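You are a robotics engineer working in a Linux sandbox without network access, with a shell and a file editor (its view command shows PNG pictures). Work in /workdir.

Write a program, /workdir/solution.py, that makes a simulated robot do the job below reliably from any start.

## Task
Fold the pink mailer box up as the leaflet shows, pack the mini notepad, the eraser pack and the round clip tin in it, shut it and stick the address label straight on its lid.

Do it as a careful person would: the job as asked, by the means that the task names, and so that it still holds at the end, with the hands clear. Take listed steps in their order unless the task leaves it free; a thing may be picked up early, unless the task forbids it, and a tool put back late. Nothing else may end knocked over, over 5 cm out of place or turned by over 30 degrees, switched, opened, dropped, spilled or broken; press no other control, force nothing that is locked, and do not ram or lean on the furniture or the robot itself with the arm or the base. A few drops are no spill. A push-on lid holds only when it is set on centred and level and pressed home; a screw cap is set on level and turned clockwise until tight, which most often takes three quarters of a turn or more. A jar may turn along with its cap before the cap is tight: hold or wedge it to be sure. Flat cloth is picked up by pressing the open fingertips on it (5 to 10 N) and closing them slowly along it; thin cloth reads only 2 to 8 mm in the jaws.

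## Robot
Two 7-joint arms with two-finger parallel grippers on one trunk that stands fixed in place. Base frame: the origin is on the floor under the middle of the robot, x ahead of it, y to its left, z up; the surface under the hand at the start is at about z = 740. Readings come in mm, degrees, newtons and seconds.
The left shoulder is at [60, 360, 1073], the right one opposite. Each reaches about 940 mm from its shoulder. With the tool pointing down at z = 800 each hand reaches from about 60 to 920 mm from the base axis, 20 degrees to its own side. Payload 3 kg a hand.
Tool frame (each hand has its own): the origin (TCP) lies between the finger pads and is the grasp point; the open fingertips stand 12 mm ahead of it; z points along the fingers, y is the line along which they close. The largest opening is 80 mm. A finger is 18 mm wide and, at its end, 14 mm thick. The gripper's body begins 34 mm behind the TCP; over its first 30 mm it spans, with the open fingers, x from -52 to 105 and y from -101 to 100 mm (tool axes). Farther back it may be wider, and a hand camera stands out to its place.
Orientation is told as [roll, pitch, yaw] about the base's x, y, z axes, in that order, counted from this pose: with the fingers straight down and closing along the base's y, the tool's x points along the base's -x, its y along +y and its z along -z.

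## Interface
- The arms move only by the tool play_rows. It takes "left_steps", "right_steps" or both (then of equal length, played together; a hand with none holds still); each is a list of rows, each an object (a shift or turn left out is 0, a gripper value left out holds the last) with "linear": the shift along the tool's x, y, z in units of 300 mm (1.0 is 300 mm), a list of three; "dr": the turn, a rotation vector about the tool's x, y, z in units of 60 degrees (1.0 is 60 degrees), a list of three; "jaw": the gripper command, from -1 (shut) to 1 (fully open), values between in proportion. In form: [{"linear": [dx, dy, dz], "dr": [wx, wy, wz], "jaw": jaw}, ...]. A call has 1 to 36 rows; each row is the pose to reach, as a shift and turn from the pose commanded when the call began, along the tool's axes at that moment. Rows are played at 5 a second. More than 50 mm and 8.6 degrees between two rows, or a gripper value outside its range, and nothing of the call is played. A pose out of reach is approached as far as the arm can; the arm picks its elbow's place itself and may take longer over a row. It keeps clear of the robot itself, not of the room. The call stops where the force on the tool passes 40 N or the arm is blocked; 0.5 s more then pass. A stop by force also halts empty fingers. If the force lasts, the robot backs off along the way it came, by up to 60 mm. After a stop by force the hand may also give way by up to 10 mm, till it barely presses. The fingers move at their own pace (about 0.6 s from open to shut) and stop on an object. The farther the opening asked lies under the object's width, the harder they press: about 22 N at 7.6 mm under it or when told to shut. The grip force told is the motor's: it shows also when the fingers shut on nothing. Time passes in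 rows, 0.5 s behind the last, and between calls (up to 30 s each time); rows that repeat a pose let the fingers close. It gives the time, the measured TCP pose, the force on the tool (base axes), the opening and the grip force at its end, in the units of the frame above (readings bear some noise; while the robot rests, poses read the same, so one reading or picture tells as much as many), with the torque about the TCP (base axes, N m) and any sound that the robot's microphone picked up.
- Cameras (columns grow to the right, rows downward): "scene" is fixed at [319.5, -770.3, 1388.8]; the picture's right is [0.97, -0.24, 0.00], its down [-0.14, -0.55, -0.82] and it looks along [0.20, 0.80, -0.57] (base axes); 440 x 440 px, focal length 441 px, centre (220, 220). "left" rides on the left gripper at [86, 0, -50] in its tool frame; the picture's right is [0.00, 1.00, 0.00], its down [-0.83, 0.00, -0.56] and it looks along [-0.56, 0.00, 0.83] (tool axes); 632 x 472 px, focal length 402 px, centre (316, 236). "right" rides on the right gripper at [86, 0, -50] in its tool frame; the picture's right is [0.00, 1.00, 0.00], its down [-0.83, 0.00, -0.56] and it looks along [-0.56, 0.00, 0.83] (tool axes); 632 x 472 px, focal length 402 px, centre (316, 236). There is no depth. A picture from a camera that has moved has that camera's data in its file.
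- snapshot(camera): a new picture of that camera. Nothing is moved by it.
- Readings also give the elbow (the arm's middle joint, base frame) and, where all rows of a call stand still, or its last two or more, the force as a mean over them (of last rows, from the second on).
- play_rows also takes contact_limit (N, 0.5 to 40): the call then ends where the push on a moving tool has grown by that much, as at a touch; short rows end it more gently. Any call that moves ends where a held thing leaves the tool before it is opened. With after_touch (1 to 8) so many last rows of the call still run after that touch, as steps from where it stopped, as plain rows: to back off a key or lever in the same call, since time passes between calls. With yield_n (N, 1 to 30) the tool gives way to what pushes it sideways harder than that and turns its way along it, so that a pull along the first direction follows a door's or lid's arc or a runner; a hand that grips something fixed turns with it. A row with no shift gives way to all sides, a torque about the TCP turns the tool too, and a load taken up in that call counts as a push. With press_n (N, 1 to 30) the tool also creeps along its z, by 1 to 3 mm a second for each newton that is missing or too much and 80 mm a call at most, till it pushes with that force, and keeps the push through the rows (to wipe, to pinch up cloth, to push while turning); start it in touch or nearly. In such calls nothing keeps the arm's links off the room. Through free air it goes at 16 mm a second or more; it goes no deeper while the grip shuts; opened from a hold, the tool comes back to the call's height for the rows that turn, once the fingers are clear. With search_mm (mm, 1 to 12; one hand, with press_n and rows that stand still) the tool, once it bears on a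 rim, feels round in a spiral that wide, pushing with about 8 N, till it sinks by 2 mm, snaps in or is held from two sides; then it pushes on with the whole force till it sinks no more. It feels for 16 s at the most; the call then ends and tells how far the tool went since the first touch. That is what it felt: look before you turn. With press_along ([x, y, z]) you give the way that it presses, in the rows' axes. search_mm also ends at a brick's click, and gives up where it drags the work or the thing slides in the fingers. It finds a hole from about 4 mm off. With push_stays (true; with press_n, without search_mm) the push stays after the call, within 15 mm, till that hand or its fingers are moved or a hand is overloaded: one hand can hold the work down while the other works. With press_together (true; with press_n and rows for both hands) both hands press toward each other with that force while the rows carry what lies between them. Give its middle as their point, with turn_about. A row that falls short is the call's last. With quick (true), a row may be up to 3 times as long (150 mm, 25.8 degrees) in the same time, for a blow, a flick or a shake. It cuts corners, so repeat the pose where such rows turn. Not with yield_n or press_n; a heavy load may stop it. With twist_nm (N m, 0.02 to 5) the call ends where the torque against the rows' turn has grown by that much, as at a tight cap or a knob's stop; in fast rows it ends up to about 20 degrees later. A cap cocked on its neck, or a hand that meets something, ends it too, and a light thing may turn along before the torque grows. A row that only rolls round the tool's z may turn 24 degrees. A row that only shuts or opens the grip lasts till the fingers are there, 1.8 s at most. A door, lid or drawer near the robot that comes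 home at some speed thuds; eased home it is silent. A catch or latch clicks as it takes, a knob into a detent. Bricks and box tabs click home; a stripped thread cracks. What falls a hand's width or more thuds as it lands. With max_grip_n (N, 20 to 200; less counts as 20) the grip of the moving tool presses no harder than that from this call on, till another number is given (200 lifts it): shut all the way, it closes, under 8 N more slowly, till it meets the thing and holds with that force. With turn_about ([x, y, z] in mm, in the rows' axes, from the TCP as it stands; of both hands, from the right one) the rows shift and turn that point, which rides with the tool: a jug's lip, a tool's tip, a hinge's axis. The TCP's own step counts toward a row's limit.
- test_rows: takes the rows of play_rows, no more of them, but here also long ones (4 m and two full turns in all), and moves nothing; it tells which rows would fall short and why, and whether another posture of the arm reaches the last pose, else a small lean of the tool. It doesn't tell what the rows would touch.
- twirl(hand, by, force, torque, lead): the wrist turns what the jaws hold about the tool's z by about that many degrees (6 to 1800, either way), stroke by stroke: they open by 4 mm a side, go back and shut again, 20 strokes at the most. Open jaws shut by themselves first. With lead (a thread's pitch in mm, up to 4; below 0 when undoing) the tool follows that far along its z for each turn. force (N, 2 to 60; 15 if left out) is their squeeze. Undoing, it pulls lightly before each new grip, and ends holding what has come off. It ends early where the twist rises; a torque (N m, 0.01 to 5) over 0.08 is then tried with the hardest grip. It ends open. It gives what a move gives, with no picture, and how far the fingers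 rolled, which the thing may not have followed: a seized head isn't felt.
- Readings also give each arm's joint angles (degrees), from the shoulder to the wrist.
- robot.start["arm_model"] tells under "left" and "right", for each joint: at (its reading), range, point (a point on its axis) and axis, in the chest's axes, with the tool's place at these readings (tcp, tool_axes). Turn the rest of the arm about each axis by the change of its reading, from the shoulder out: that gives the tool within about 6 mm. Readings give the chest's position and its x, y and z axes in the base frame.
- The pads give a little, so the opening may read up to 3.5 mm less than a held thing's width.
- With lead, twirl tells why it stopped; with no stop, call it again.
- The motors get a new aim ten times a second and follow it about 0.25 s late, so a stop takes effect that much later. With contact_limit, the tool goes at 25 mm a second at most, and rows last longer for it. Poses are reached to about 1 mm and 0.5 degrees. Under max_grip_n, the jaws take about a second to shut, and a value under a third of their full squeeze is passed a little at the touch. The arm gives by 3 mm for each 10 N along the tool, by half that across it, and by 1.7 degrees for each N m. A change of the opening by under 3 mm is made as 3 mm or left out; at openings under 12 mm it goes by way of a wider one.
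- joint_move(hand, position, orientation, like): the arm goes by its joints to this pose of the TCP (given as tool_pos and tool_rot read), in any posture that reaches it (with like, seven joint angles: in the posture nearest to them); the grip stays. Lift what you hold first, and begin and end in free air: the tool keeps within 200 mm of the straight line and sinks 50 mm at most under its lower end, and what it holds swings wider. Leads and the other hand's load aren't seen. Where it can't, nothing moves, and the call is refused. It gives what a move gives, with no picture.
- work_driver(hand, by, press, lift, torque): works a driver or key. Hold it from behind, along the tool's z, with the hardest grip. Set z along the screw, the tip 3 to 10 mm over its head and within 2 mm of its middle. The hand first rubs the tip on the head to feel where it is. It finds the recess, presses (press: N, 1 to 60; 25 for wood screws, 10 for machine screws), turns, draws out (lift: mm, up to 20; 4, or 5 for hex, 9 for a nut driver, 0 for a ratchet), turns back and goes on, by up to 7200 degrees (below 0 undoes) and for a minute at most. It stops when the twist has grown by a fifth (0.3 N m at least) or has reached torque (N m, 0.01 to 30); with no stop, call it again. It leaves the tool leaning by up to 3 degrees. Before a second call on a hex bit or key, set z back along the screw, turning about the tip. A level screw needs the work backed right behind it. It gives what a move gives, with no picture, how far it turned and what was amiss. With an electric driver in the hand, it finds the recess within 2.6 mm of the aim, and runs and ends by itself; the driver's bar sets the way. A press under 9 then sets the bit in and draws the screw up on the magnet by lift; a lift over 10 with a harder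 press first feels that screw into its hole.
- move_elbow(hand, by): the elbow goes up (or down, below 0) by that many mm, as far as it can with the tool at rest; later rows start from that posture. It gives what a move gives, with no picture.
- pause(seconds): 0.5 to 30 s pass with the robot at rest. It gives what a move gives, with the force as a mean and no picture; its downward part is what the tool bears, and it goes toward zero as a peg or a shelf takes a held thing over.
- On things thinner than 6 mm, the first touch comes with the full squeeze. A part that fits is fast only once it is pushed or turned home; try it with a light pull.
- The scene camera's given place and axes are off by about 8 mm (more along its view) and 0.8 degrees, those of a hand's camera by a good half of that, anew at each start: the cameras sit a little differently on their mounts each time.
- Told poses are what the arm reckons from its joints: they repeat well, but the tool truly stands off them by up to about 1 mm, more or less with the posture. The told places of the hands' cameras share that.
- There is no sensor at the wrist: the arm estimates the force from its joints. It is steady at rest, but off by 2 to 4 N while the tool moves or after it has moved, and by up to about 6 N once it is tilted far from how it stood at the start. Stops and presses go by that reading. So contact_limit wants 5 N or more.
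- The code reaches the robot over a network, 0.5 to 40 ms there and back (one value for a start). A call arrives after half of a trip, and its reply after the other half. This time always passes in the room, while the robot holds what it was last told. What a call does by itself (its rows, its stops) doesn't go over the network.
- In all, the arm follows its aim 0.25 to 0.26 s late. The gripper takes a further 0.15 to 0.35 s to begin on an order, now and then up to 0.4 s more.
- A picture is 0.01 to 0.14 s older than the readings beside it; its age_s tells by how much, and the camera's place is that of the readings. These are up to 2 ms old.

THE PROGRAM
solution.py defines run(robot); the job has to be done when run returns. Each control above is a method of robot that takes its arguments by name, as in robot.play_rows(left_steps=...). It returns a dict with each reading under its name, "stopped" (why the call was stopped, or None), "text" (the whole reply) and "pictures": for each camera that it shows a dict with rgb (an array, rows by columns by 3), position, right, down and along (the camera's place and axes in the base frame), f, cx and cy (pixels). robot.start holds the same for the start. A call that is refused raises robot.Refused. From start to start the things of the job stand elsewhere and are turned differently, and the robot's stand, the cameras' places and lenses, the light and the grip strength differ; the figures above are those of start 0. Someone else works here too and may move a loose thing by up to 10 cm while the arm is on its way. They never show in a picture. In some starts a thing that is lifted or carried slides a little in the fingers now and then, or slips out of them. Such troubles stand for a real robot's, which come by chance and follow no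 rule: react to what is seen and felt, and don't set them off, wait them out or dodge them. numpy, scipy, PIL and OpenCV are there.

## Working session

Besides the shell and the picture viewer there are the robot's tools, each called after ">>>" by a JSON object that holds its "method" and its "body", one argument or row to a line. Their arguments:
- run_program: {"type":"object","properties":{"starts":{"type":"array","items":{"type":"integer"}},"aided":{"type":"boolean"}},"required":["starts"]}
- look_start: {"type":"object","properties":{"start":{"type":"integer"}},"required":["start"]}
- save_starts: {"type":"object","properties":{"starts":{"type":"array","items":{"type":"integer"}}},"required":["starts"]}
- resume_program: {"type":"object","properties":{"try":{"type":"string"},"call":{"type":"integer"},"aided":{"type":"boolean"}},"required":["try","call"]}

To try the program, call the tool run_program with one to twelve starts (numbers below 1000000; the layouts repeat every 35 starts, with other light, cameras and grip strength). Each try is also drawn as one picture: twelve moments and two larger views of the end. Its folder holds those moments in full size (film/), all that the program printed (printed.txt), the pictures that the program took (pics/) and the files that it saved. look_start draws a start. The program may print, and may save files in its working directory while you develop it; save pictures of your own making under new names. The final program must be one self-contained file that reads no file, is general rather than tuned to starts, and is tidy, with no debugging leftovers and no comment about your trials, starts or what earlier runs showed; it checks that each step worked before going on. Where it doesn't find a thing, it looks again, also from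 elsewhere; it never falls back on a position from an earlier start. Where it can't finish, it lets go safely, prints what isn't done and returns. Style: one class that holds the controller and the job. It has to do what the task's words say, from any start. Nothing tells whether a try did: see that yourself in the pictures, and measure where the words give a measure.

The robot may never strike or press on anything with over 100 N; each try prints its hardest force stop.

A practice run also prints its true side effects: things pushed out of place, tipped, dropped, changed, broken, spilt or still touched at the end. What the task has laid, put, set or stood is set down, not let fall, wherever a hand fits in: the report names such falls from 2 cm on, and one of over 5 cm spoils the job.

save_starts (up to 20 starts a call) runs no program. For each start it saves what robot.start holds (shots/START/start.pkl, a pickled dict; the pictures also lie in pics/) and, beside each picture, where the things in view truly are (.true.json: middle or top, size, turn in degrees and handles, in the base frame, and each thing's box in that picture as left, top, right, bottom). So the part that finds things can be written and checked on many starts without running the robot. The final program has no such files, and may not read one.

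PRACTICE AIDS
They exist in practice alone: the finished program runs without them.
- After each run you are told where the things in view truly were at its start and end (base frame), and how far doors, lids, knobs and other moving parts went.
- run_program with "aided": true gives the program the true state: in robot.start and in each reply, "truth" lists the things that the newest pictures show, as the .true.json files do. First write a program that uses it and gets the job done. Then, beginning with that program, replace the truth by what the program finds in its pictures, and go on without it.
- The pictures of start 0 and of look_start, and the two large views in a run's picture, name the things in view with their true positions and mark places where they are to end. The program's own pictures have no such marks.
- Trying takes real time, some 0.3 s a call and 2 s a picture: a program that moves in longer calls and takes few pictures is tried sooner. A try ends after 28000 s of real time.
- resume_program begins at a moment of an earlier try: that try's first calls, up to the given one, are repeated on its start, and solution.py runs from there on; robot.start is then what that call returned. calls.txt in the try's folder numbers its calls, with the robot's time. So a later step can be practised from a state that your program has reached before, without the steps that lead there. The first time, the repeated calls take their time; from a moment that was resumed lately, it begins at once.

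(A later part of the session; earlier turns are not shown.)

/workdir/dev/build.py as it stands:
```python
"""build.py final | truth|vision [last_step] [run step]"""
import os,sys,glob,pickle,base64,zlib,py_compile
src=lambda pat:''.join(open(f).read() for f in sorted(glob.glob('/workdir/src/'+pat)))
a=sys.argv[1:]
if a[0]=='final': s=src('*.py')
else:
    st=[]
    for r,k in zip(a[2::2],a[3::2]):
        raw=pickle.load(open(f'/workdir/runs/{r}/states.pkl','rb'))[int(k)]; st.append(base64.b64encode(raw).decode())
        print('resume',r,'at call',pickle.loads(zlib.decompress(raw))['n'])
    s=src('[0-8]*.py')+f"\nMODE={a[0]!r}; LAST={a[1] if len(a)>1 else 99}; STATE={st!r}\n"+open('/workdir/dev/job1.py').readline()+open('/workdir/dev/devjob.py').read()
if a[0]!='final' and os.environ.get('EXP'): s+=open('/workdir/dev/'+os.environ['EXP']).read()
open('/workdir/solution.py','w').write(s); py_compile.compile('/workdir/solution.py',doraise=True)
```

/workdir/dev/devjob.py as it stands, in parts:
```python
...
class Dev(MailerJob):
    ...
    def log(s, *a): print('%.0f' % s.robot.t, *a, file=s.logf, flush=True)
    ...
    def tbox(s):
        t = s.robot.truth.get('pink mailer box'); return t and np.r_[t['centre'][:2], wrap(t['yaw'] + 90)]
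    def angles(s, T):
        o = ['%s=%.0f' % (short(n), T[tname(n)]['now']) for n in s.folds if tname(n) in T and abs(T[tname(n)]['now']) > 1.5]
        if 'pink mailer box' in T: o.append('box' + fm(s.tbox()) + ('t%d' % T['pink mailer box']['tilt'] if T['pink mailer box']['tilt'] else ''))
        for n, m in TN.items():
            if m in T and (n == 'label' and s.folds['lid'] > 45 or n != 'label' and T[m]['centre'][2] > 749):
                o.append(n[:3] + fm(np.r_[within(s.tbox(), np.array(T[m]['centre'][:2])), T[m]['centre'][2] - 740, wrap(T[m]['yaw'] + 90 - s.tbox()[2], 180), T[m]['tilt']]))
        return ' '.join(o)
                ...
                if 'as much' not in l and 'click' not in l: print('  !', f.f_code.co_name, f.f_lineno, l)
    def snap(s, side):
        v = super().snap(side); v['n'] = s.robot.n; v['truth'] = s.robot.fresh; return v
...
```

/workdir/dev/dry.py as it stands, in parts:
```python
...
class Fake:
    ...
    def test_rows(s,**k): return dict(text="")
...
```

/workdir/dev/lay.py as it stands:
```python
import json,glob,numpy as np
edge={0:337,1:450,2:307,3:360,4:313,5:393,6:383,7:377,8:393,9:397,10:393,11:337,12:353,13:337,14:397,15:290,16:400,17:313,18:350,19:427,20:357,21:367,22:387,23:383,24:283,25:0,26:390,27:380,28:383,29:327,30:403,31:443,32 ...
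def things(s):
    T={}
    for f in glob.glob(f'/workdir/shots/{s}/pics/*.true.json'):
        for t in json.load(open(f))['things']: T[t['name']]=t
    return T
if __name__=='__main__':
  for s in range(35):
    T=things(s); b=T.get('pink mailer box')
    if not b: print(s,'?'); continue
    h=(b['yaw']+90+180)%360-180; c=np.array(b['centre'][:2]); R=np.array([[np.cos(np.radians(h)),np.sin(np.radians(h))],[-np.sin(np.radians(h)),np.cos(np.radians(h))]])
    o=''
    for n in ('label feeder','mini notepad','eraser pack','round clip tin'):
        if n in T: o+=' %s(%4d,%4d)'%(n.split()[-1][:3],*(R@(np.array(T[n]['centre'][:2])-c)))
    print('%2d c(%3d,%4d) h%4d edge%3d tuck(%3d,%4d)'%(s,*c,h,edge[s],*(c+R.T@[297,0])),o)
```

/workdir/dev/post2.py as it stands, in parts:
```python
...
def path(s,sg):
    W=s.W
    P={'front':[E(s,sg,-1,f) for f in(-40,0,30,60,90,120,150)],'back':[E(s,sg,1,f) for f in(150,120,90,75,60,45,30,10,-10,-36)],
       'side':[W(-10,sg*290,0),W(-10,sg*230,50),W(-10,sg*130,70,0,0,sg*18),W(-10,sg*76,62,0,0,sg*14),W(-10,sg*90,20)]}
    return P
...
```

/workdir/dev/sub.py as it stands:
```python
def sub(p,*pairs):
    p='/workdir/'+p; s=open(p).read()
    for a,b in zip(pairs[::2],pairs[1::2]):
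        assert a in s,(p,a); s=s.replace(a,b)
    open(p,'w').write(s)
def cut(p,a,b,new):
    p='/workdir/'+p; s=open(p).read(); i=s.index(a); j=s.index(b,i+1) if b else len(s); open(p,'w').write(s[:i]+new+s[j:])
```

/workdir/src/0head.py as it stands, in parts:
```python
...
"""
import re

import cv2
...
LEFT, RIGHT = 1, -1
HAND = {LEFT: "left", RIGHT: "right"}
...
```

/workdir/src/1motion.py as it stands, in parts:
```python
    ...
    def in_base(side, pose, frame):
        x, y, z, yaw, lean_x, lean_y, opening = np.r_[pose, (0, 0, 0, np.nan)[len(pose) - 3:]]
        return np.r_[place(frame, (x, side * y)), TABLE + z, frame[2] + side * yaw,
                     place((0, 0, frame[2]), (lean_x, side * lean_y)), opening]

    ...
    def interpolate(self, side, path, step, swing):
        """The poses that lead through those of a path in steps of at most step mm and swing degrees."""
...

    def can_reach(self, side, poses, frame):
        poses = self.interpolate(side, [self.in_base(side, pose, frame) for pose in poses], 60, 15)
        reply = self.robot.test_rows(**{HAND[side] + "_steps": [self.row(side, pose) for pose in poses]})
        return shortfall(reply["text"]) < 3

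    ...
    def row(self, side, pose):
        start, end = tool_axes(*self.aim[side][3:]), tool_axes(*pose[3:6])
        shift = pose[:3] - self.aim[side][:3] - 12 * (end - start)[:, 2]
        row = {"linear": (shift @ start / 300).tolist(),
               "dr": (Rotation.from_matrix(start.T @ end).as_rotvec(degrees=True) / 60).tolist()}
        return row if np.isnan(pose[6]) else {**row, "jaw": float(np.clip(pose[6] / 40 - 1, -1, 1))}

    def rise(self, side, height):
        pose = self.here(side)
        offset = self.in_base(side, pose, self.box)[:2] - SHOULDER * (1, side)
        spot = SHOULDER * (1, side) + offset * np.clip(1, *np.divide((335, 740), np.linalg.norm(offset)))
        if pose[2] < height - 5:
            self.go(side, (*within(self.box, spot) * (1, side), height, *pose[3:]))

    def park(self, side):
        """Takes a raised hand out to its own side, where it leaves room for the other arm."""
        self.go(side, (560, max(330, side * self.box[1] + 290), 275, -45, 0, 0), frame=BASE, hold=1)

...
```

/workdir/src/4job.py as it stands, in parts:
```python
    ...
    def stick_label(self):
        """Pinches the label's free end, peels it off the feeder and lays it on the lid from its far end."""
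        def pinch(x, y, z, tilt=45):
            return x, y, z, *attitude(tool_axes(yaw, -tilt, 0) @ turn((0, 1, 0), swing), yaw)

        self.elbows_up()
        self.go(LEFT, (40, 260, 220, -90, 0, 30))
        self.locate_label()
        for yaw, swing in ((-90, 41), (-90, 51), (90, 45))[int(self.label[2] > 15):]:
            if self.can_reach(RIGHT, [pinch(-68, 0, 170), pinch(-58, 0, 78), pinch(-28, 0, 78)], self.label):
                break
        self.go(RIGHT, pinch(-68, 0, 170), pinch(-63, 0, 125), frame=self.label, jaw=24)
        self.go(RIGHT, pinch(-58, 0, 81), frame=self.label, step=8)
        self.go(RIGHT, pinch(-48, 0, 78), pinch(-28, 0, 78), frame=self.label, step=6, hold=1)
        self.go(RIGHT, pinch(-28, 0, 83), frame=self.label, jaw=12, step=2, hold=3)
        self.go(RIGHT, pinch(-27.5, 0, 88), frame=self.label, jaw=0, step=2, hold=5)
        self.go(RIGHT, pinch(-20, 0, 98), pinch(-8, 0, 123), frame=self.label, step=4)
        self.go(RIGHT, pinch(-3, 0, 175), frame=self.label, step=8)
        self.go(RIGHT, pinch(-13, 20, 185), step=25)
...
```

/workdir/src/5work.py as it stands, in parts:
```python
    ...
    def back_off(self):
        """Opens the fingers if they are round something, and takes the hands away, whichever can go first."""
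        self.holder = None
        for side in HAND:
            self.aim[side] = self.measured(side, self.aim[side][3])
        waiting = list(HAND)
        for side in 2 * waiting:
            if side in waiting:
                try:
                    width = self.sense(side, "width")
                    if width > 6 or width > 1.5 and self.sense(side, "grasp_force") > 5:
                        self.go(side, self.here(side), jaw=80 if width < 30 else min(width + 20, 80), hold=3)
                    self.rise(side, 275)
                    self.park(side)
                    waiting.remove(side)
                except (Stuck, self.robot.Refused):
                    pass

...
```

>>> {"method": "resume_program", "body": {
  "try": "088_start2",
  "call": 478,
  "aided": true
}}

```text
start 2: the program ran to its end; ended at 1041 s after 45 calls; force stops 0; side effects: order label is still touched; picture: runs/090_start2/film.png
truly, at the start (base frame, mm): pink mailer box middle [468.0, 29.0, 741.0], turned -83.0 degrees; mini notepad middle [643.0, 296.0, 748.0], turned -14.0 degrees; pink mailer box inside top [472.0, 29.0, 743.0], turned -83.0 degrees; eraser pack middle [541.0, 234.0, 748.0], turned -27.0 degrees; round clip tin middle [554.0, 346.0, 748.0], turned -68.0 degrees; address label middle [381.0, -371.0, 815.0], turned -106.0 degrees; pink mailer box right back ear middle [571.0, -75.0, 741.0], turned to 0.0 degrees (shut 90.0, open 0.0); pink mailer box right outer wall middle [483.0, -98.0, 741.0], turned to -0.0 degrees (shut 90.0, open 0.0); pink mailer box right wall top middle [488.0, -136.0, 741.0], turned to 0.0 degrees (shut 90.0, open 0.0); pink mailer box right inner wall middle [492.0, -173.0, 741.0], turned to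 0.0 degrees (shut 90.0, open 0.0); pink mailer box right lid wing middle [660.0, -56.0, 741.0], turned to 0.0 degrees (shut 90.0, open 0.0); pink mailer box back wall middle [558.0, 40.0, 741.0], turned to -0.0 degrees (shut 90.0, open 0.0); pink mailer box right front ear middle [393.0, -97.0, 741.0], turned to -0.0 degrees (shut 90.0, open 0.0); pink mailer box lid middle [647.0, 50.0, 741.0], turned to -0.0 degrees (shut 90.0, open 0.0); pink mailer box front wall middle [378.0, 18.0, 741.0], turned to 0.0 degrees (shut 90.0, open 0.0); pink mailer box tuck flap middle [732.0, 61.0, 741.0], turned to -0.0 degrees (shut 90.0, open 0.0)
truly, at the end (base frame, mm): pink mailer box middle [536.0, -69.0, 741.0], turned -95.0 degrees; mini notepad middle [538.0, -35.0, 751.0], turned -96.0 degrees; eraser pack middle [556.0, -95.0, 751.0], turned -7.0 degrees; round clip tin middle [509.0, -95.0, 751.0], turned -73.0 degrees; address label middle [377.0, -367.0, 823.0], turned -102.0 degrees; label feeder middle [422.0, -382.0, 777.0], turned -106.0 degrees; purple drawer frame middle [395.0, -540.0, 763.0], turned -90.0 degrees; yellow drawer frame middle [520.0, -540.0, 763.0], turned -90.0 degrees; pink mailer box right lid wing middle [530.0, -145.0, 785.0], turned to 103.1 degrees (shut 90.0, open 0.0); pink drawer frame middle [395.0, -645.0, 763.0], turned -90.0 degrees; pink mailer box front wall middle [479.0, -64.0, 776.0], turned to 89.2 degrees (shut 90.0, open 0.0); pink mailer box tuck flap middle [482.0, -64.0, 779.0], turned to 90.3 degrees (shut 90.0, open 0.0); pink mailer box lid middle [536.0, -69.0, 810.0], turned to 89.4 degrees (shut 90.0, open 0.0); green drawer frame middle [520.0, -645.0, 763.0], turned -90.0 degrees; pink mailer box back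 wall middle [592.0, -74.0, 776.0], turned to 91.1 degrees (shut 90.0, open 0.0); pink mailer box left wall top middle [544.0, 21.0, 810.0], turned to 92.0 degrees (shut 90.0, open 0.0)
truly, parts that move: pink mailer box right back ear turns from 90 (shut) to 0 (open) degrees: 0 at the start, -44.5 to 154.7 on the way, 89.5 at the end; pink mailer box right outer wall turns from 90 (shut) to 0 (open) degrees: -0 at the start, -0.1 to 90.4 on the way, 89.6 at the end; pink mailer box right wall top turns from 90 (shut) to 0 (open) degrees: 0 at the start, -0.2 to 90.3 on the way, 88.8 at the end; pink mailer box right inner wall turns from 90 (shut) to 0 (open) degrees: 0 at the start, -0.1 to 140.6 on the way, 90.6 at the end; pink mailer box right lid wing turns from 90 (shut) to 0 (open) degrees: 0 at the start, 0 to 172 on the way, 103.1 at the end; pink mailer box back wall turns from 90 (shut) to 0 (open) degrees: -0 at the start, -0 to 153.3 on the way, 91.1 at the end; pink mailer box right front ear turns from 90 (shut) to 0 (open) degrees: -0 at the start, -41.9 to 153.6 on the way, 89.5 at the end; pink mailer box lid turns from 90 (shut) to 0 (open) degrees: -0 at the start, -3.2 to 89.4 on the way, 89.4 at the end
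  ! stick_label 1428 right hand out of reach, approached as far as the arm can: row 9 (row 9: the arm would meet the robot's body; short by 5.0 mm and 0.0 degrees)
  ! stick_label 1428 right hand out of reach, approached as far as the arm can: row 1 (row 1: the arm would meet the robot's body; short by 9.0 mm and 0.0 degrees)
stick the label on: a pose is out of reach
  ! back_off 1545 right hand out of reach, approached as far as the arm can: row 1 (row 1: the arm would meet the robot's body; short by 33.0 mm and 0.0 degrees)
  ! back_off 1545 right hand out of reach, approached as far as the arm can: row 1 (row 1: the arm would meet the robot's body; short by 33.0 mm and 0.0 degrees)
  ! measure 1508 right hand out of reach, approached as far as the arm can: row 1 (row 1: the arm would meet the robot's body; short by 22.0 mm and 6.0 degrees)
look at the box: a pose is out of reach
  ! back_off 1545 right hand out of reach, approached as far as the arm can: row 1 (row 1: the arm would meet the robot's body; short by 33.0 mm and 0.0 degrees)
  ! back_off 1545 right hand out of reach, approached as far as the arm can: row 1 (row 1: the arm would meet the robot's body; short by 33.0 mm and 0.0 degrees)
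  ! measure 1508 right hand out of reach, approached as far as the arm can: row 1 (row 1: the arm would meet the robot's body; short by 22.0 mm and 6.0 degrees)
look at the box: a pose is out of reach
  ! back_off 1545 right hand out of reach, approached as far as the arm can: row 1 (row 1: the arm would meet the robot's body; short by 33.0 mm and 0.0 degrees)
  ! back_off 1545 right hand out of reach, approached as far as the arm can: row 1 (row 1: the arm would meet the robot's body; short by 33.0 mm and 0.0 degrees)
  ! measure 1508 right hand out of reach, approached as far as the arm can: row 1 (row 1: the arm would meet the robot's body; short by 22.0 mm and 6.0 degrees)
look at the box: a pose is out of reach
  ! back_off 1545 right hand out of reach, approached as far as the arm can: row 1 (row 1: the arm would meet the robot's body; short by 32.0 mm and 0.0 degrees)
  ! back_off 1545 right hand out of reach, approached as far as the arm can: row 1 (row 1: the arm would meet the robot's body; short by 33.0 mm and 0.0 degrees)
Not done: the hands do not come clear
end t=1041 step 18
```

```bash
cd /workdir && grep -E "stick_label|locate_label|set_swivel" runs/090_start2/log.txt | sed -E 's/ (f|b|l|lbe|lfe|rbe|rfe|rw|rr|riw|lw|lr|liw|lwg|rwg|t)=[-0-9]+//g; s/(not|era|tin|box)\[[^]]*\]//g' | cut -c1-150; cat dev/lab2.py; python - <<'E'
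import sys; sys.path.insert(0,'dev')
from lay import things
print([(s,[round(v) for v in things(s)['address label']['centre'][:2]],round(things(s)['address label']['yaw']+90)) for s in range(35) if 'address label' in things(s) and things(s)['address label']['centre'][0]<480])
E
```

```text
989 #479 set_swivel:374 l[-25 191 276 -60 -4.9 8.8] F[4.0 -0 1.0] w80.0 g0 s1 j15     lab[-128 -314 75 -11.0 0]
991 #481 set_swivel:400 l[-25 191 276 -60 -4.9 8.8] F[2.0 -2.0 1.0] w80.0 g0 s1 j6     lab[-128 -314 75 -11.0 0]
993 #482 stick_label:1418 l[40 260 219 -90 -0 30] F[1.0 -4.0 2.0] w80.0 g0 s1 j-5     lab[-128 -314 75 -11.0 0]
996 #483 locate_label:1405 r[-187 305 200 10.9 0 -0] F[1.0 -2.0 0] w80.0 g0 s43 j47     lab[-128 -314 75 -11.0 0]
1002 #487 stick_label:1423 r[-188 304 125 -56 -20 -61] F[-2.0 -1.0 2.0] w24.6 g0 s89 j117     lab[-128 -314 75 -11.0 0]
1003 #488 stick_label:1424 r[-183 306 82 -56 -20 -61] F[-1.0 -2.0 3.0] w24.6 g0 s88 j124     lab[-128 -314 75 -11.0 0]
1006 #489 stick_label:1425 r[-154 311 79 -56 -20 -60] F[-4.0 -1.0 2.0] w24.6 g0 s101 j126     lab[-128 -314 75 -11.0 0]
1007 #490 stick_label:1426 r[-154 311 83 -56 -20 -60] F[-3.0 -1.0 1.0] w12.5 g0 s100 j125     lab[-125 -315 80 -11.0 7.0]
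1010 #491 stick_label:1427 r[-153 311 89 -56 -20 -61] F[-2.0 -2.0 3.0] w0.4 g37 s100 j124     lab[-123 -316 85 -11.0 0]
1012 #493 stick_label:1428 r[-140 314 112 -56 -20 -60] F[-3.0 -1.0 0] w0.4 g38 s102 j121     lab[-113 -318 96 -11.0 31] right hand out of reach, appro
from post3 import *
from lay import things
L=[]
for s in range(35):
    T=things(s); l=T.get('address label')
    if l: L.append((*l['centre'][:2],wrap(l['yaw']+90,180)))
L=np.array(L); print(np.sort(L[:,2]).astype(int))
def run(side,paths,psi):
    rows=batch(paths); q=init(HAND[side],*rows[0],np.zeros(len(paths))+psi); return sim(HAND[side],rows,q,1)[0]
ib=lambda s,p,f:MailerJob.in_base(s,p,np.array(f,float))[:6]
def show(M): return ''.join('.' if m.min()>8 else str(m.argmin()+1) if m.min()<1 else '~' for m in M)
o=np.argsort(L[:,2])
for y0,tl,sw,psi in[(-90,45,sw,psi) for sw in (40,46) for psi in(-1,-12,-20,-30)]:
    hand = attitude(tool_axes(y0, -tl, 0) @ turn((0, 1, 0), sw), y0)
    A=run(RIGHT,[[ib(RIGHT,LOOK[:6],(560,0,0))]+[ib(RIGHT,p,l) for p in((-60,0,200,0,0,0),(-68,0,170,*hand),(-58,0,81,*hand),(-28,0,78,*hand),(-3,0,175,*hand))]+[ib(RIGHT,p,(540,0,0)) for p in((-13,20,185,*hand),(-26,20,85,*hand),(-24,20,79,y0,0,y0/90*sw),(0,20,150,y0,0,y0/90*sw),LOOK[:6])] for l in L[o]],psi)
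    print('%4d%3d%4d'%(y0,psi,sw),show(A))
[(2, [381, -371], -16), (3, [465, -511], 35), (4, [404, -464], 26), (12, [450, -398], 16), (13, [444, -475], -20), (20, [424, -368], -27), (22, [457, -329], -3), (24, [389, -393], 40), (27, [471, -381], -19)]
```

```bash
cd /workdir && python - <<'E'
import sys; sys.path.insert(0,'dev')
from sub import sub,cut
sub('src/4job.py','''            if self.can_reach(RIGHT, [pinch(-68, 0, 170), pinch(-58, 0, 78), pinch(-28, 0, 78)], self.label):
''','''            peel = [pinch(-68, 0, 170), pinch(-58, 0, 78), pinch(-28, 0, 78), pinch(-8, 0, 123), pinch(-3, 0, 175)]
            if self.can_reach(RIGHT, (self.label, peel), (self.box, [pinch(-13, 20, 185), pinch(-26, 20, 86)])):
''')
sub('src/1motion.py','''    def can_reach(self, side, poses, frame):
        poses = self.interpolate(side, [self.in_base(side, pose, frame) for pose in poses], 60, 15)
        reply = self.robot.test_rows(**{HAND[side] + "_steps": [self.row(side, pose) for pose in poses]})
''','''    def can_reach(self, side, *legs):
        """Whether a hand could go through the poses of these legs, each of which is a frame and poses in it."""
        path = [self.in_base(side, pose, frame) for frame, poses in legs for pose in poses]
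        rows = [self.row(side, pose) for pose in self.interpolate(side, path, 70, 15)[:36]]
        reply = self.robot.test_rows(**{HAND[side] + "_steps": rows})
''')
sub('src/5work.py','''        for side in 2 * waiting:
''','''        for height, side in itertools.product((275, 275, 100), HAND):
''','''                    self.rise(side, 275)
                    self.park(side)
                    waiting''','''                    self.rise(side, height)
                    self.park(side)
                    waiting''')
sub('src/0head.py','import re\n','import itertools\nimport re\n')
sub('dev/devjob.py','''    def snap(s, side):''','''    def can_reach(s, *a):
        r = super().can_reach(*a); s.log('can_reach', r, s.robot.told[-1][:300].replace('\\n', ' ')); return r
    def snap(s, side):''')
E
python dev/build.py vision 18 088_start2 18
```

```text
resume 088_start2 at call 478
```

>>> {"method": "resume_program", "body": {
  "try": "088_start2",
  "call": 478,
  "aided": true
}}

```text
start 2: the program ran to its end; ended at 989 s after 1 calls; force stops 0; side effects: none; picture: runs/091_start2/film.png
truly, at the start (base frame, mm): pink mailer box middle [468.0, 29.0, 741.0], turned -83.0 degrees; mini notepad middle [643.0, 296.0, 748.0], turned -14.0 degrees; pink mailer box inside top [472.0, 29.0, 743.0], turned -83.0 degrees; eraser pack middle [541.0, 234.0, 748.0], turned -27.0 degrees; round clip tin middle [554.0, 346.0, 748.0], turned -68.0 degrees; address label middle [381.0, -371.0, 815.0], turned -106.0 degrees; pink mailer box right back ear middle [571.0, -75.0, 741.0], turned to 0.0 degrees (shut 90.0, open 0.0); pink mailer box right outer wall middle [483.0, -98.0, 741.0], turned to -0.0 degrees (shut 90.0, open 0.0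); pink mailer box right wall top middle [488.0, -136.0, 741.0], turned to 0.0 degrees (shut 90.0, open 0.0); pink mailer box right inner wall middle [492.0, -173.0, 741.0], turned to 0.0 degrees (shut 90.0, open 0.0); pink mailer box right lid wing middle [660.0, -56.0, 741.0], turned to 0.0 degrees (shut 90.0, open 0.0); pink mailer box back wall middle [558.0, 40.0, 741.0], turned to -0.0 degrees (shut 90.0, open 0.0); pink mailer box right front ear middle [393.0, -97.0, 741.0], turned to -0.0 degrees (shut 90.0, open 0.0); pink mailer box lid middle [647.0, 50.0, 741.0], turned to -0.0 degrees (shut 90.0, open 0.0); pink mailer box front wall middle [378.0, 18.0, 741.0], turned to 0.0 degrees (shut 90.0, open 0.0); pink mailer box tuck flap middle [732.0, 61.0, 741.0], turned to -0.0 degrees (shut 90.0, open 0.0)
truly, at the end (base frame, mm): address label middle [381.0, -371.0, 815.0], turned -106.0 degrees; pink mailer box right wall top middle [528.0, -159.0, 811.0], turned to 88.8 degrees (shut 90.0, open 0.0); pink mailer box left wall top middle [544.0, 21.0, 810.0], turned to 92.0 degrees (shut 90.0, open 0.0); pink mailer box right lid wing middle [530.0, -145.0, 785.0], turned to 103.1 degrees (shut 90.0, open 0.0); pink mailer box right outer wall middle [527.0, -162.0, 776.0], turned to 89.6 degrees (shut 90.0, open 0.0); pink mailer box right inner wall middle [528.0, -155.0, 777.0], turned to 90.6 degrees (shut 90.0, open 0.0); pink mailer box left lid wing middle [544.0, 9.0, 785.0], turned to 98.3 degrees (shut 90.0, open 0.0); pink mailer box left outer wall middle [545.0, 24.0, 776.0], turned to 89.6 degrees (shut 90.0, open 0.0); pink mailer box left inner wall middle [544.0, 17.0, 776.0], turned to 87.4 degrees (shut 90.0, open 0.0); pink mailer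 box lid middle [536.0, -69.0, 810.0], turned to 89.4 degrees (shut 90.0, open 0.0); label feeder middle [422.0, -383.0, 777.0], turned -106.0 degrees; pink mailer box tuck flap middle [482.0, -64.0, 779.0], turned to 90.3 degrees (shut 90.0, open 0.0); pink mailer box front wall middle [479.0, -64.0, 776.0], turned to 89.2 degrees (shut 90.0, open 0.0); pink mailer box back wall middle [592.0, -74.0, 776.0], turned to 91.1 degrees (shut 90.0, open 0.0); yellow drawer frame middle [520.0, -540.0, 763.0], turned -90.0 degrees; leaflet middle [886.0, 78.0, 873.0], turned -88.0 degrees
truly, parts that move: pink mailer box right back ear turns from 90 (shut) to 0 (open) degrees: 0 at the start, 0 to 0 on the way, 0 at the end; pink mailer box right outer wall turns from 90 (shut) to 0 (open) degrees: -0 at the start, -0 to 89.6 on the way, 89.6 at the end; pink mailer box right wall top turns from 90 (shut) to 0 (open) degrees: 0 at the start, 0 to 88.8 on the way, 88.8 at the end; pink mailer box right inner wall turns from 90 (shut) to 0 (open) degrees: 0 at the start, 0 to 90.6 on the way, 90.6 at the end; pink mailer box right lid wing turns from 90 (shut) to 0 (open) degrees: 0 at the start, 0 to 103.1 on the way, 103.1 at the end; pink mailer box back wall turns from 90 (shut) to 0 (open) degrees: -0 at the start, -0 to 91.1 on the way, 91.1 at the end; pink mailer box right front ear turns from 90 (shut) to 0 (open) degrees: -0 at the start, -0 to -0 on the way, -0 at the end; pink mailer box lid turns from 90 (shut) to 0 (open) degrees: -0 at the start, -0 to 89.4 on the way, 89.4 at the end
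.sense(h, 'joint angles')[2]) for h in paths], s.angles(s.robot.fresh), *ex)
                                                                                                                                                                                                                                                                                                                            ~~~~~~~~^^^^^^^^^^^^^^^
  File "solution.py", line 1652, in angles
    o.append(n[:3] + fm(np.r_[within(s.tbox(), np.array(T[m]['centre'][:2])), T[m]['centre'][2] - 740, wrap(T[m]['yaw'] + 90 - s.tbox()[2], 180), T[m]['tilt']]))
                              ~~~~~~^^^^^^^^^^^^^^^^^^^^^^^^^^^^^^^^^^^^^^^^
  File "solution.py", line 127, in within
    offset, ahead = points - poses[..., :2], unit(poses[..., 2])
                             ~~~~~^^^^^^^^^
TypeError: 'NoneType' object is not subscriptable

end t=989 step 18
```

```bash
cd /workdir && python - <<'E'
import sys; sys.path.insert(0,'dev')
from sub import sub,cut
sub('dev/devjob.py',"            if m in T and (n == 'label'","            if s.tbox() is not None and m in T and (n == 'label'")
E
python dev/build.py vision 18 088_start2 18
```

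```text
resume 088_start2 at call 478
```

>>> {"method": "resume_program", "body": {
  "try": "088_start2",
  "call": 478,
  "aided": true
}}

```text
start 2: the program ran to its end; ended at 1240 s after 216 calls; force stops 0; side effects: none; picture: runs/092_start2/film.png
truly, at the start (base frame, mm): pink mailer box middle [468.0, 29.0, 741.0], turned -83.0 degrees; mini notepad middle [643.0, 296.0, 748.0], turned -14.0 degrees; pink mailer box inside top [472.0, 29.0, 743.0], turned -83.0 degrees; eraser pack middle [541.0, 234.0, 748.0], turned -27.0 degrees; round clip tin middle [554.0, 346.0, 748.0], turned -68.0 degrees; address label middle [381.0, -371.0, 815.0], turned -106.0 degrees; pink mailer box right back ear middle [571.0, -75.0, 741.0], turned to 0.0 degrees (shut 90.0, open 0.0); pink mailer box right outer wall middle [483.0, -98.0, 741.0], turned to -0.0 degrees (shut 90.0, open 0.0); pink mailer box right wall top middle [488.0, -136.0, 741.0], turned to 0.0 degrees (shut 90.0, open 0.0); pink mailer box right inner wall middle [492.0, -173.0, 741.0], turned to 0.0 degrees (shut 90.0, open 0.0); pink mailer box right lid wing middle [660.0, -56.0, 741.0], turned to 0.0 degrees (shut 90.0, open 0.0); pink mailer box back wall middle [558.0, 40.0, 741.0], turned to -0.0 degrees (shut 90.0, open 0.0); pink mailer box right front ear middle [393.0, -97.0, 741.0], turned to -0.0 degrees (shut 90.0, open 0.0); pink mailer box lid middle [647.0, 50.0, 741.0], turned to -0.0 degrees (shut 90.0, open 0.0); pink mailer box front wall middle [378.0, 18.0, 741.0], turned to 0.0 degrees (shut 90.0, open 0.0); pink mailer box tuck flap middle [732.0, 61.0, 741.0], turned to -0.0 degrees (shut 90.0, open 0.0)
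truly, at the end (base frame, mm): address label middle [381.0, -371.0, 815.0], turned -106.0 degrees; label feeder middle [422.0, -383.0, 777.0], turned -106.0 degrees; pink mailer box right wall top middle [528.0, -159.0, 811.0], turned to 88.8 degrees (shut 90.0, open 0.0); pink mailer box right outer wall middle [527.0, -162.0, 776.0], turned to 89.6 degrees (shut 90.0, open 0.0); pink mailer box right lid wing middle [530.0, -145.0, 785.0], turned to 103.1 degrees (shut 90.0, open 0.0); pink mailer box right inner wall middle [528.0, -155.0, 777.0], turned to 90.6 degrees (shut 90.0, open 0.0); yellow drawer frame middle [520.0, -540.0, 763.0], turned -90.0 degrees; pink mailer box lid middle [536.0, -69.0, 810.0], turned to 89.4 degrees (shut 90.0, open 0.0); purple drawer frame middle [395.0, -540.0, 763.0], turned -90.0 degrees; tower lid middle [645.0, -590.0, 753.0], turned -90.0 degrees; pink mailer box left wall top middle [544.0, 21.0, 810.0], turned to 92.0 degrees (shut 90.0, open 0.0); pink mailer box back wall middle [592.0, -74.0, 776.0], turned to 91.1 degrees (shut 90.0, open 0.0); pink mailer box tuck flap middle [482.0, -64.0, 779.0], turned to 90.3 degrees (shut 90.0, open 0.0); pink mailer box front wall middle [479.0, -64.0, 776.0], turned to 89.2 degrees (shut 90.0, open 0.0); green drawer frame middle [520.0, -645.0, 763.0], turned -90.0 degrees; pink mailer box left outer wall middle [545.0, 24.0, 776.0], turned to 89.6 degrees (shut 90.0, open 0.0)
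truly, parts that move: pink mailer box right back ear turns from 90 (shut) to 0 (open) degrees: 0 at the start, 0 to 0 on the way, 0 at the end; pink mailer box right outer wall turns from 90 (shut) to 0 (open) degrees: -0 at the start, -0 to 89.6 on the way, 89.6 at the end; pink mailer box right wall top turns from 90 (shut) to 0 (open) degrees: 0 at the start, 0 to 88.8 on the way, 88.8 at the end; pink mailer box right inner wall turns from 90 (shut) to 0 (open) degrees: 0 at the start, 0 to 90.6 on the way, 90.6 at the end; pink mailer box right lid wing turns from 90 (shut) to 0 (open) degrees: 0 at the start, 0 to 103.1 on the way, 103.1 at the end; pink mailer box back wall turns from 90 (shut) to 0 (open) degrees: -0 at the start, -0 to 91.1 on the way, 91.1 at the end; pink mailer box right front ear turns from 90 (shut) to 0 (open) degrees: -0 at the start, -0 to -0 on the way, -0 at the end; pink mailer box lid turns from 90 (shut) to 0 (open) degrees: -0 at the start, -0 to 89.4 on the way, 89.4 at the end
of reach, approached as far as the arm can: row 1 (row 1: joint 2, 4 at its end (1 is at the shoulder); short by 4.0 mm and 2.0 degrees
  ! stick_label 1427 right hand out of reach, approached as far as the arm can: row 1 (row 1: joint 2, 4 at its end (1 is at the shoulder); short by 4.0 mm and 2.0 degrees
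  ! stick_label 1427 right hand out of reach, approached as far as the arm can: row 1 (row 1: joint 2, 4 at its end (1 is at the shoulder); short by 8.0 mm and 4.0 degrees
  ! stick_label 1427 right hand out of reach, approached as far as the arm can: row 1 (row 1: joint 2, 4 at its end (1 is at the shoulder); short by 6.0 mm and 3.0 degrees
  ! stick_label 1427 right hand out of reach, approached as far as the arm can: row 1 (row 1: joint 2, 4 at its end (1 is at the shoulder); short by 5.0 mm and 4.0 degrees
  ! stick_label 1427 right hand out of reach, approached as far as the arm can: row 1 (row 1: joint 2, 4 at its end (1 is at the shoulder); short by 6.0 mm and 3.0 degrees
  ! stick_label 1427 right hand out of reach, approached as far as the arm can: row 1 (row 1: joint 2, 4 at its end (1 is at the shoulder); short by 6.0 mm and 3.0 degrees
  ! stick_label 1427 right hand out of reach, approached as far as the arm can: row 1 (row 1: joint 2, 4 at its end (1 is at the shoulder); short by 6.0 mm and 3.0 degrees
  ! stick_label 1427 right hand out of reach, approached as far as the arm can: row 1 (row 1: joint 2, 4 at its end (1 is at the shoulder); short by 7.0 mm and 3.0 degrees
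  ! stick_label 1427 right hand out of reach, approached as far as the arm can: row 1 (row 1: joint 2, 4 at its end (1 is at the shoulder); short by 7.0 mm and 3.0 degrees
  ! stick_label 1427 right hand out of reach, approached as far as the arm can: row 1 (row 1: joint 2, 4 at its end (1 is at the shoulder); short by 7.0 mm and 3.0 degrees
  ! stick_label 1427 right hand out of reach, approached as far as the arm can: row 1 (row 1: joint 2, 4 at its end (1 is at the shoulder); short by 7.0 mm and 2.0 degrees
  ! stick_label 1427 right hand out of reach, approached as far as the arm can: row 1 (row 1: joint 2, 4 at its end (1 is at the shoulder); short by 7.0 mm and 2.0 degrees
  ! stick_label 1427 right hand out of reach, approached as far as the arm can: row 1 (row 1: joint 2, 4 at its end (1 is at the shoulder); short by 14.0 mm and 5.0 degree
stick the label on: a pose is out of reach
  step 18 stick the label on tries 5
Not done: stick the label on
end t=1240 step 18
```

```bash
cd /workdir && grep -n can_reach runs/092_start2/log.txt | cut -c1-400 | head -20; wc -l src/*.py; grep -n "def " src/5work.py
```

```text
6:996 can_reach False right hand would fall short: row 3, 4, 5, 6, 7, 8, 9, 15, 16, 17, 18, 19, 20, 21 (row 3: the arm would meet the robot's body; short by 5.0 mm and 11.0 degrees; another posture of the arm reaches the last pose)
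7:996 can_reach False right hand would fall short: row 13, 14, 15, 16, 17, 18, 19, 20, 21 (row 13: the arm would meet the robot's body; short by 14.0 mm and 0.0 degrees; another posture of the arm reaches the last pose)
8:996 can_reach False right hand would fall short: row 2, 3, 4, 5, 6, 7, 8, 9, 10, 11, 12, 13, 14, 15, 16 (row 2: joint 2, 4 at its end (1 is at the shoulder); short by 5.0 mm and 9.0 degrees; another posture of the arm reaches the last pose)
22:1048 can_reach False right hand would fall short: row 3, 4, 5, 6, 7, 8, 9 (row 3: the arm would meet the robot's body; short by 4.0 mm and 11.0 degrees; another posture of the arm reaches the last pose)
23:1048 can_reach False right hand would fall short: row 13, 14, 15, 16, 17, 18, 19, 20, 21 (row 13: the arm would meet the robot's body; short by 8.0 mm and 0.0 degrees; another posture of the arm reaches the last pose)
24:1048 can_reach False right hand would fall short: row 2, 3, 4, 5, 6, 7, 8, 9, 10, 11, 12, 13, 14, 15, 16 (row 2: joint 2, 4 at its end (1 is at the shoulder); short by 5.0 mm and 7.0 degrees; another posture of the arm reaches the last pose)
38:1099 can_reach False right hand would fall short: row 3, 4, 5, 6, 7, 8, 9, 15, 16, 17, 18, 19, 20, 21 (row 3: the arm would meet the robot's body; short by 4.0 mm and 11.0 degrees; another posture of the arm reaches the last pose)
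39:1099 can_reach False right hand would fall short: row 13, 14, 15, 16, 17, 18, 19, 20, 21 (row 13: the arm would meet the robot's body; short by 15.0 mm and 0.0 degrees; another posture of the arm reaches the last pose)
40:1099 can_reach False right hand would fall short: row 2, 3, 4, 5, 6, 7, 8, 9, 10, 11, 12, 13, 14, 15, 16 (row 2: joint 2, 4 at its end (1 is at the shoulder); short by 4.0 mm and 9.0 degrees; another posture of the arm reaches the last pose)
54:1154 can_reach False right hand would fall short: row 3, 4, 5, 6, 7, 8, 9, 15, 16, 17, 18, 19, 20, 21 (row 3: the arm would meet the robot's body; short by 5.0 mm and 11.0 degrees; another posture of the arm reaches the last pose)
55:1154 can_reach False right hand would fall short: row 13, 14, 15, 16, 17, 18, 19, 20, 21 (row 13: the arm would meet the robot's body; short by 11.0 mm and 0.0 degrees; another posture of the arm reaches the last pose)
56:1154 can_reach False right hand would fall short: row 2, 3, 4, 5, 6, 7, 8, 9, 10, 11, 12, 13, 14, 15, 16 (row 2: joint 2, 4 at its end (1 is at the shoulder); short by 5.0 mm and 8.0 degrees; another posture of the arm reaches the last pose)
70:1205 can_reach False right hand would fall short: row 3, 4, 5, 6, 7, 8, 9, 15, 16, 17, 18, 19, 20, 21 (row 3: the arm would meet the robot's body; short by 4.0 mm and 11.0 degrees; another posture of the arm reaches the last pose)
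71:1205 can_reach False right hand would fall short: row 13, 14, 15, 16, 17, 18, 19, 20, 21 (row 13: the arm would meet the robot's body; short by 12.0 mm and 0.0 degrees; another posture of the arm reaches the last pose)
72:1205 can_reach False right hand would fall short: row 2, 3, 4, 5, 6, 7, 8, 9, 10, 11, 12, 13, 14, 15, 16 (row 2: joint 2, 4 at its end (1 is at the shoulder); short by 5.0 mm and 8.0 degrees; another posture of the arm reaches the last pose)
  230 src/0head.py
  184 src/1motion.py
  285 src/2vision.py
  243 src/3plan.py
  513 src/4job.py
  160 src/5work.py
    4 src/9run.py
 1619 total
4:    def survey(self):
23:    def fit(self, views, moved=None):
48:    def measure(self, expected=None):
65:    def track_things(self):
72:    def is_packed(self, name):
77:    def is_labelled(self):
82:    def back_off(self):
100:    def recover(self, creases):
110:    def achieve(self, what, action, done, stage=None, creases=()):
128:    def steps(self):
130:        def bending(what, action, stage, least, *creases):
153:    def work(self):
```

```bash
cd /workdir && grep -n "def " src/4job.py src/1motion.py; sed -n '/def locate_label/,$p' src/4job.py
```

```text
src/4job.py:4:    def beside(self, name):
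src/4job.py:9:    def locate(self, name):
src/4job.py:21:    def plan_grasp(self, name, turned, offset, lean):
src/4job.py:36:    def pick_up(self, name, turned=0, offset=0, lean=0):
src/4job.py:38:        def reach_to(*heights, **options):
src/4job.py:57:    def carry(self, name, *poses, **options):
src/4job.py:67:    def approach(self, name):
src/4job.py:74:    def level(self, points):
src/4job.py:78:    def set_aside(self, name, spot):
src/4job.py:91:    def pack(self, name):
src/4job.py:111:    def fold_front_wall(self):
src/4job.py:113:        def fork(angle, lean, radius, gap, rise=0.0, out=0.0):
src/4job.py:144:    def touch_table(self, side, pose):
src/4job.py:154:    def press_edge(self, side, pose, direction):
src/4job.py:166:    def raise_lid(self):
src/4job.py:168:        def push(x, z, twist, roll=0, across=0.0, **options):
src/4job.py:191:    def fold_back_wall(self):
src/4job.py:193:        def behind(angle, radius, lean):
src/4job.py:216:    def hold_left_wall(self):
src/4job.py:222:    def crease_front_wall(self):
src/4job.py:224:        def before(angle):
src/4job.py:239:    def hold_for(self, side):
src/4job.py:252:    def hold_ridge(self, side):
src/4job.py:257:    def ear_pose(end, angle, sag):
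src/4job.py:270:    def fold_ear(self, side, end):
src/4job.py:274:        def ear(angle, *shift):
src/4job.py:287:    def straighten_walls(self, side):
src/4job.py:298:    def on_flap(wall, bend, length, roll=0, shift=(0, 0)):
src/4job.py:304:    def lift_flap(self, side, start):
src/4job.py:322:    def fold_side_wall(self, side):
src/4job.py:365:    def latch(self, side):
src/4job.py:381:    def press_ridge_home(self, side):
src/4job.py:391:    def sideways(x, y, z, opening=80):
src/4job.py:396:    def upright(x, z, opening=80, y=10):
src/4job.py:400:    def pinch_wing(self, side):
src/4job.py:410:    def release_wing(self, side):
src/4job.py:414:    def press_ridge(self, side):
src/4job.py:418:    def fold_lid_flaps(self):
src/4job.py:439:    def shut_lid(self):
src/4job.py:441:        def hand(x, z, opening=80, y=-30):
src/4job.py:444:        def cage(lid):
src/4job.py:464:    def locate_label(self):
src/4job.py:473:    def stick_label(self):
src/4job.py:475:        def pinch(x, y, z, tilt=45):
src/4job.py:506:    def pat_label(self):
src/1motion.py:4:    def sense(self, side, what):
src/1motion.py:7:    def measured(self, side, near):
src/1motion.py:12:    def here(self, side, frame=None):
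src/1motion.py:20:    def in_base(side, pose, frame):
src/1motion.py:25:    def go(self, side, *poses, **options):
src/1motion.py:28:    def move(self, paths, frame=None, jaw=None, push=None, **options):
src/1motion.py:40:    def interpolate(self, side, path, step, swing):
src/1motion.py:50:    def can_reach(self, side, *legs):
src/1motion.py:57:    def follow(self, paths, step=40.0, swing=7.0, hold=0, carrying=False, jolts=1, **options):
src/1motion.py:92:    def row(self, side, pose):
src/1motion.py:99:    def rise(self, side, height):
src/1motion.py:106:    def park(self, side):
src/1motion.py:110:    def hold_down(self, side, pose, force=25):
src/1motion.py:117:    def let_go(self, *shifts):
src/1motion.py:124:    def arm_shape(self, side, joints):
src/1motion.py:138:    def swivel(self, side):
src/1motion.py:141:    def set_swivel(self, side, swivel=ELBOW_UP):
src/1motion.py:155:        def misfit(joints, angle):
src/1motion.py:175:    def elbows_up(self):
src/1motion.py:180:    def outlook(self):
    def locate_label(self):
        for pose in ((-60, 0, 200), (-30, 40, 240), (-30, -40, 170)):
            self.go(RIGHT, pose, frame=self.label, jaw=80, hold=1)
            found = self.find_label([self.snap(RIGHT)])
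            if found is not None and np.linalg.norm((found - self.label)[:2]) < 120:
                self.label = found
                return
        raise Unfinished("the label is not to be seen on the feeder")

    def stick_label(self):
        """Pinches the label's free end, peels it off the feeder and lays it on the lid from its far end."""
        def pinch(x, y, z, tilt=45):
            return x, y, z, *attitude(tool_axes(yaw, -tilt, 0) @ turn((0, 1, 0), swing), yaw)

        self.elbows_up()
        self.go(LEFT, (40, 260, 220, -90, 0, 30))
        self.locate_label()
        for yaw, swing in ((-90, 41), (-90, 51), (90, 45))[int(self.label[2] > 15):]:
            peel = [pinch(-68, 0, 170), pinch(-58, 0, 78), pinch(-28, 0, 78), pinch(-8, 0, 123), pinch(-3, 0, 175)]
            if self.can_reach(RIGHT, (self.label, peel), (self.box, [pinch(-13, 20, 185), pinch(-26, 20, 86)])):
                break
        self.go(RIGHT, pinch(-68, 0, 170), pinch(-63, 0, 125), frame=self.label, jaw=24)
        self.go(RIGHT, pinch(-58, 0, 81), frame=self.label, step=8)
        self.go(RIGHT, pinch(-48, 0, 78), pinch(-28, 0, 78), frame=self.label, step=6, hold=1)
        self.go(RIGHT, pinch(-28, 0, 83), frame=self.label, jaw=12, step=2, hold=3)
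        self.go(RIGHT, pinch(-27.5, 0, 88), frame=self.label, jaw=0, step=2, hold=5)
        self.go(RIGHT, pinch(-20, 0, 98), pinch(-8, 0, 123), frame=self.label, step=4)
        self.go(RIGHT, pinch(-3, 0, 175), frame=self.label, step=8)
        self.go(RIGHT, pinch(-13, 20, 185), step=25)
        self.go(RIGHT, pinch(-13, 20, 135), step=15, hold=2)
        self.go(RIGHT, pinch(-13, 20, 114), pinch(-19, 20, 104), pinch(-24, 20, 94), pinch(-26.5, 20, 86), step=3)
        self.go(RIGHT, pinch(-26, 20, 84, 30), pinch(-25, 20, 81.5, 15), pinch(-23.5, 20, 79, 2), swing=3)

        # The far finger holds the label down while the near one, opening, peels itself off the glue.
        self.go(RIGHT, self.here(RIGHT), hold=6, press_n=8, push=(0, 0, -1))
        pose = self.here(RIGHT)
        self.go(RIGHT, *[(*pose, opening) for opening in range(4, 57, 4)], hold=2, press_n=8, push=(0, 0, -1))
        self.rise(RIGHT, 150)
        self.measure()
        self.pat_label()
        self.measure()

    def pat_label(self):
        """Presses the label down all over, from its middle outward."""
        self.go(RIGHT, (0, 20, 150), (0, 20, 85), jaw=4)
        for opening in (4, 34):
            self.go(RIGHT, (0, 20, 78, 0, 0, 0, opening), hold=3)
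            for x in (0, 16, 32, -16, -32):
                self.go(RIGHT, (x, 20, 77), *[(x, 20, z + 0.035 * x) for z in (74, 71, 68, 65, 64.5, 64.5, 64.5, 77)])
        self.rise(RIGHT, 150)
```

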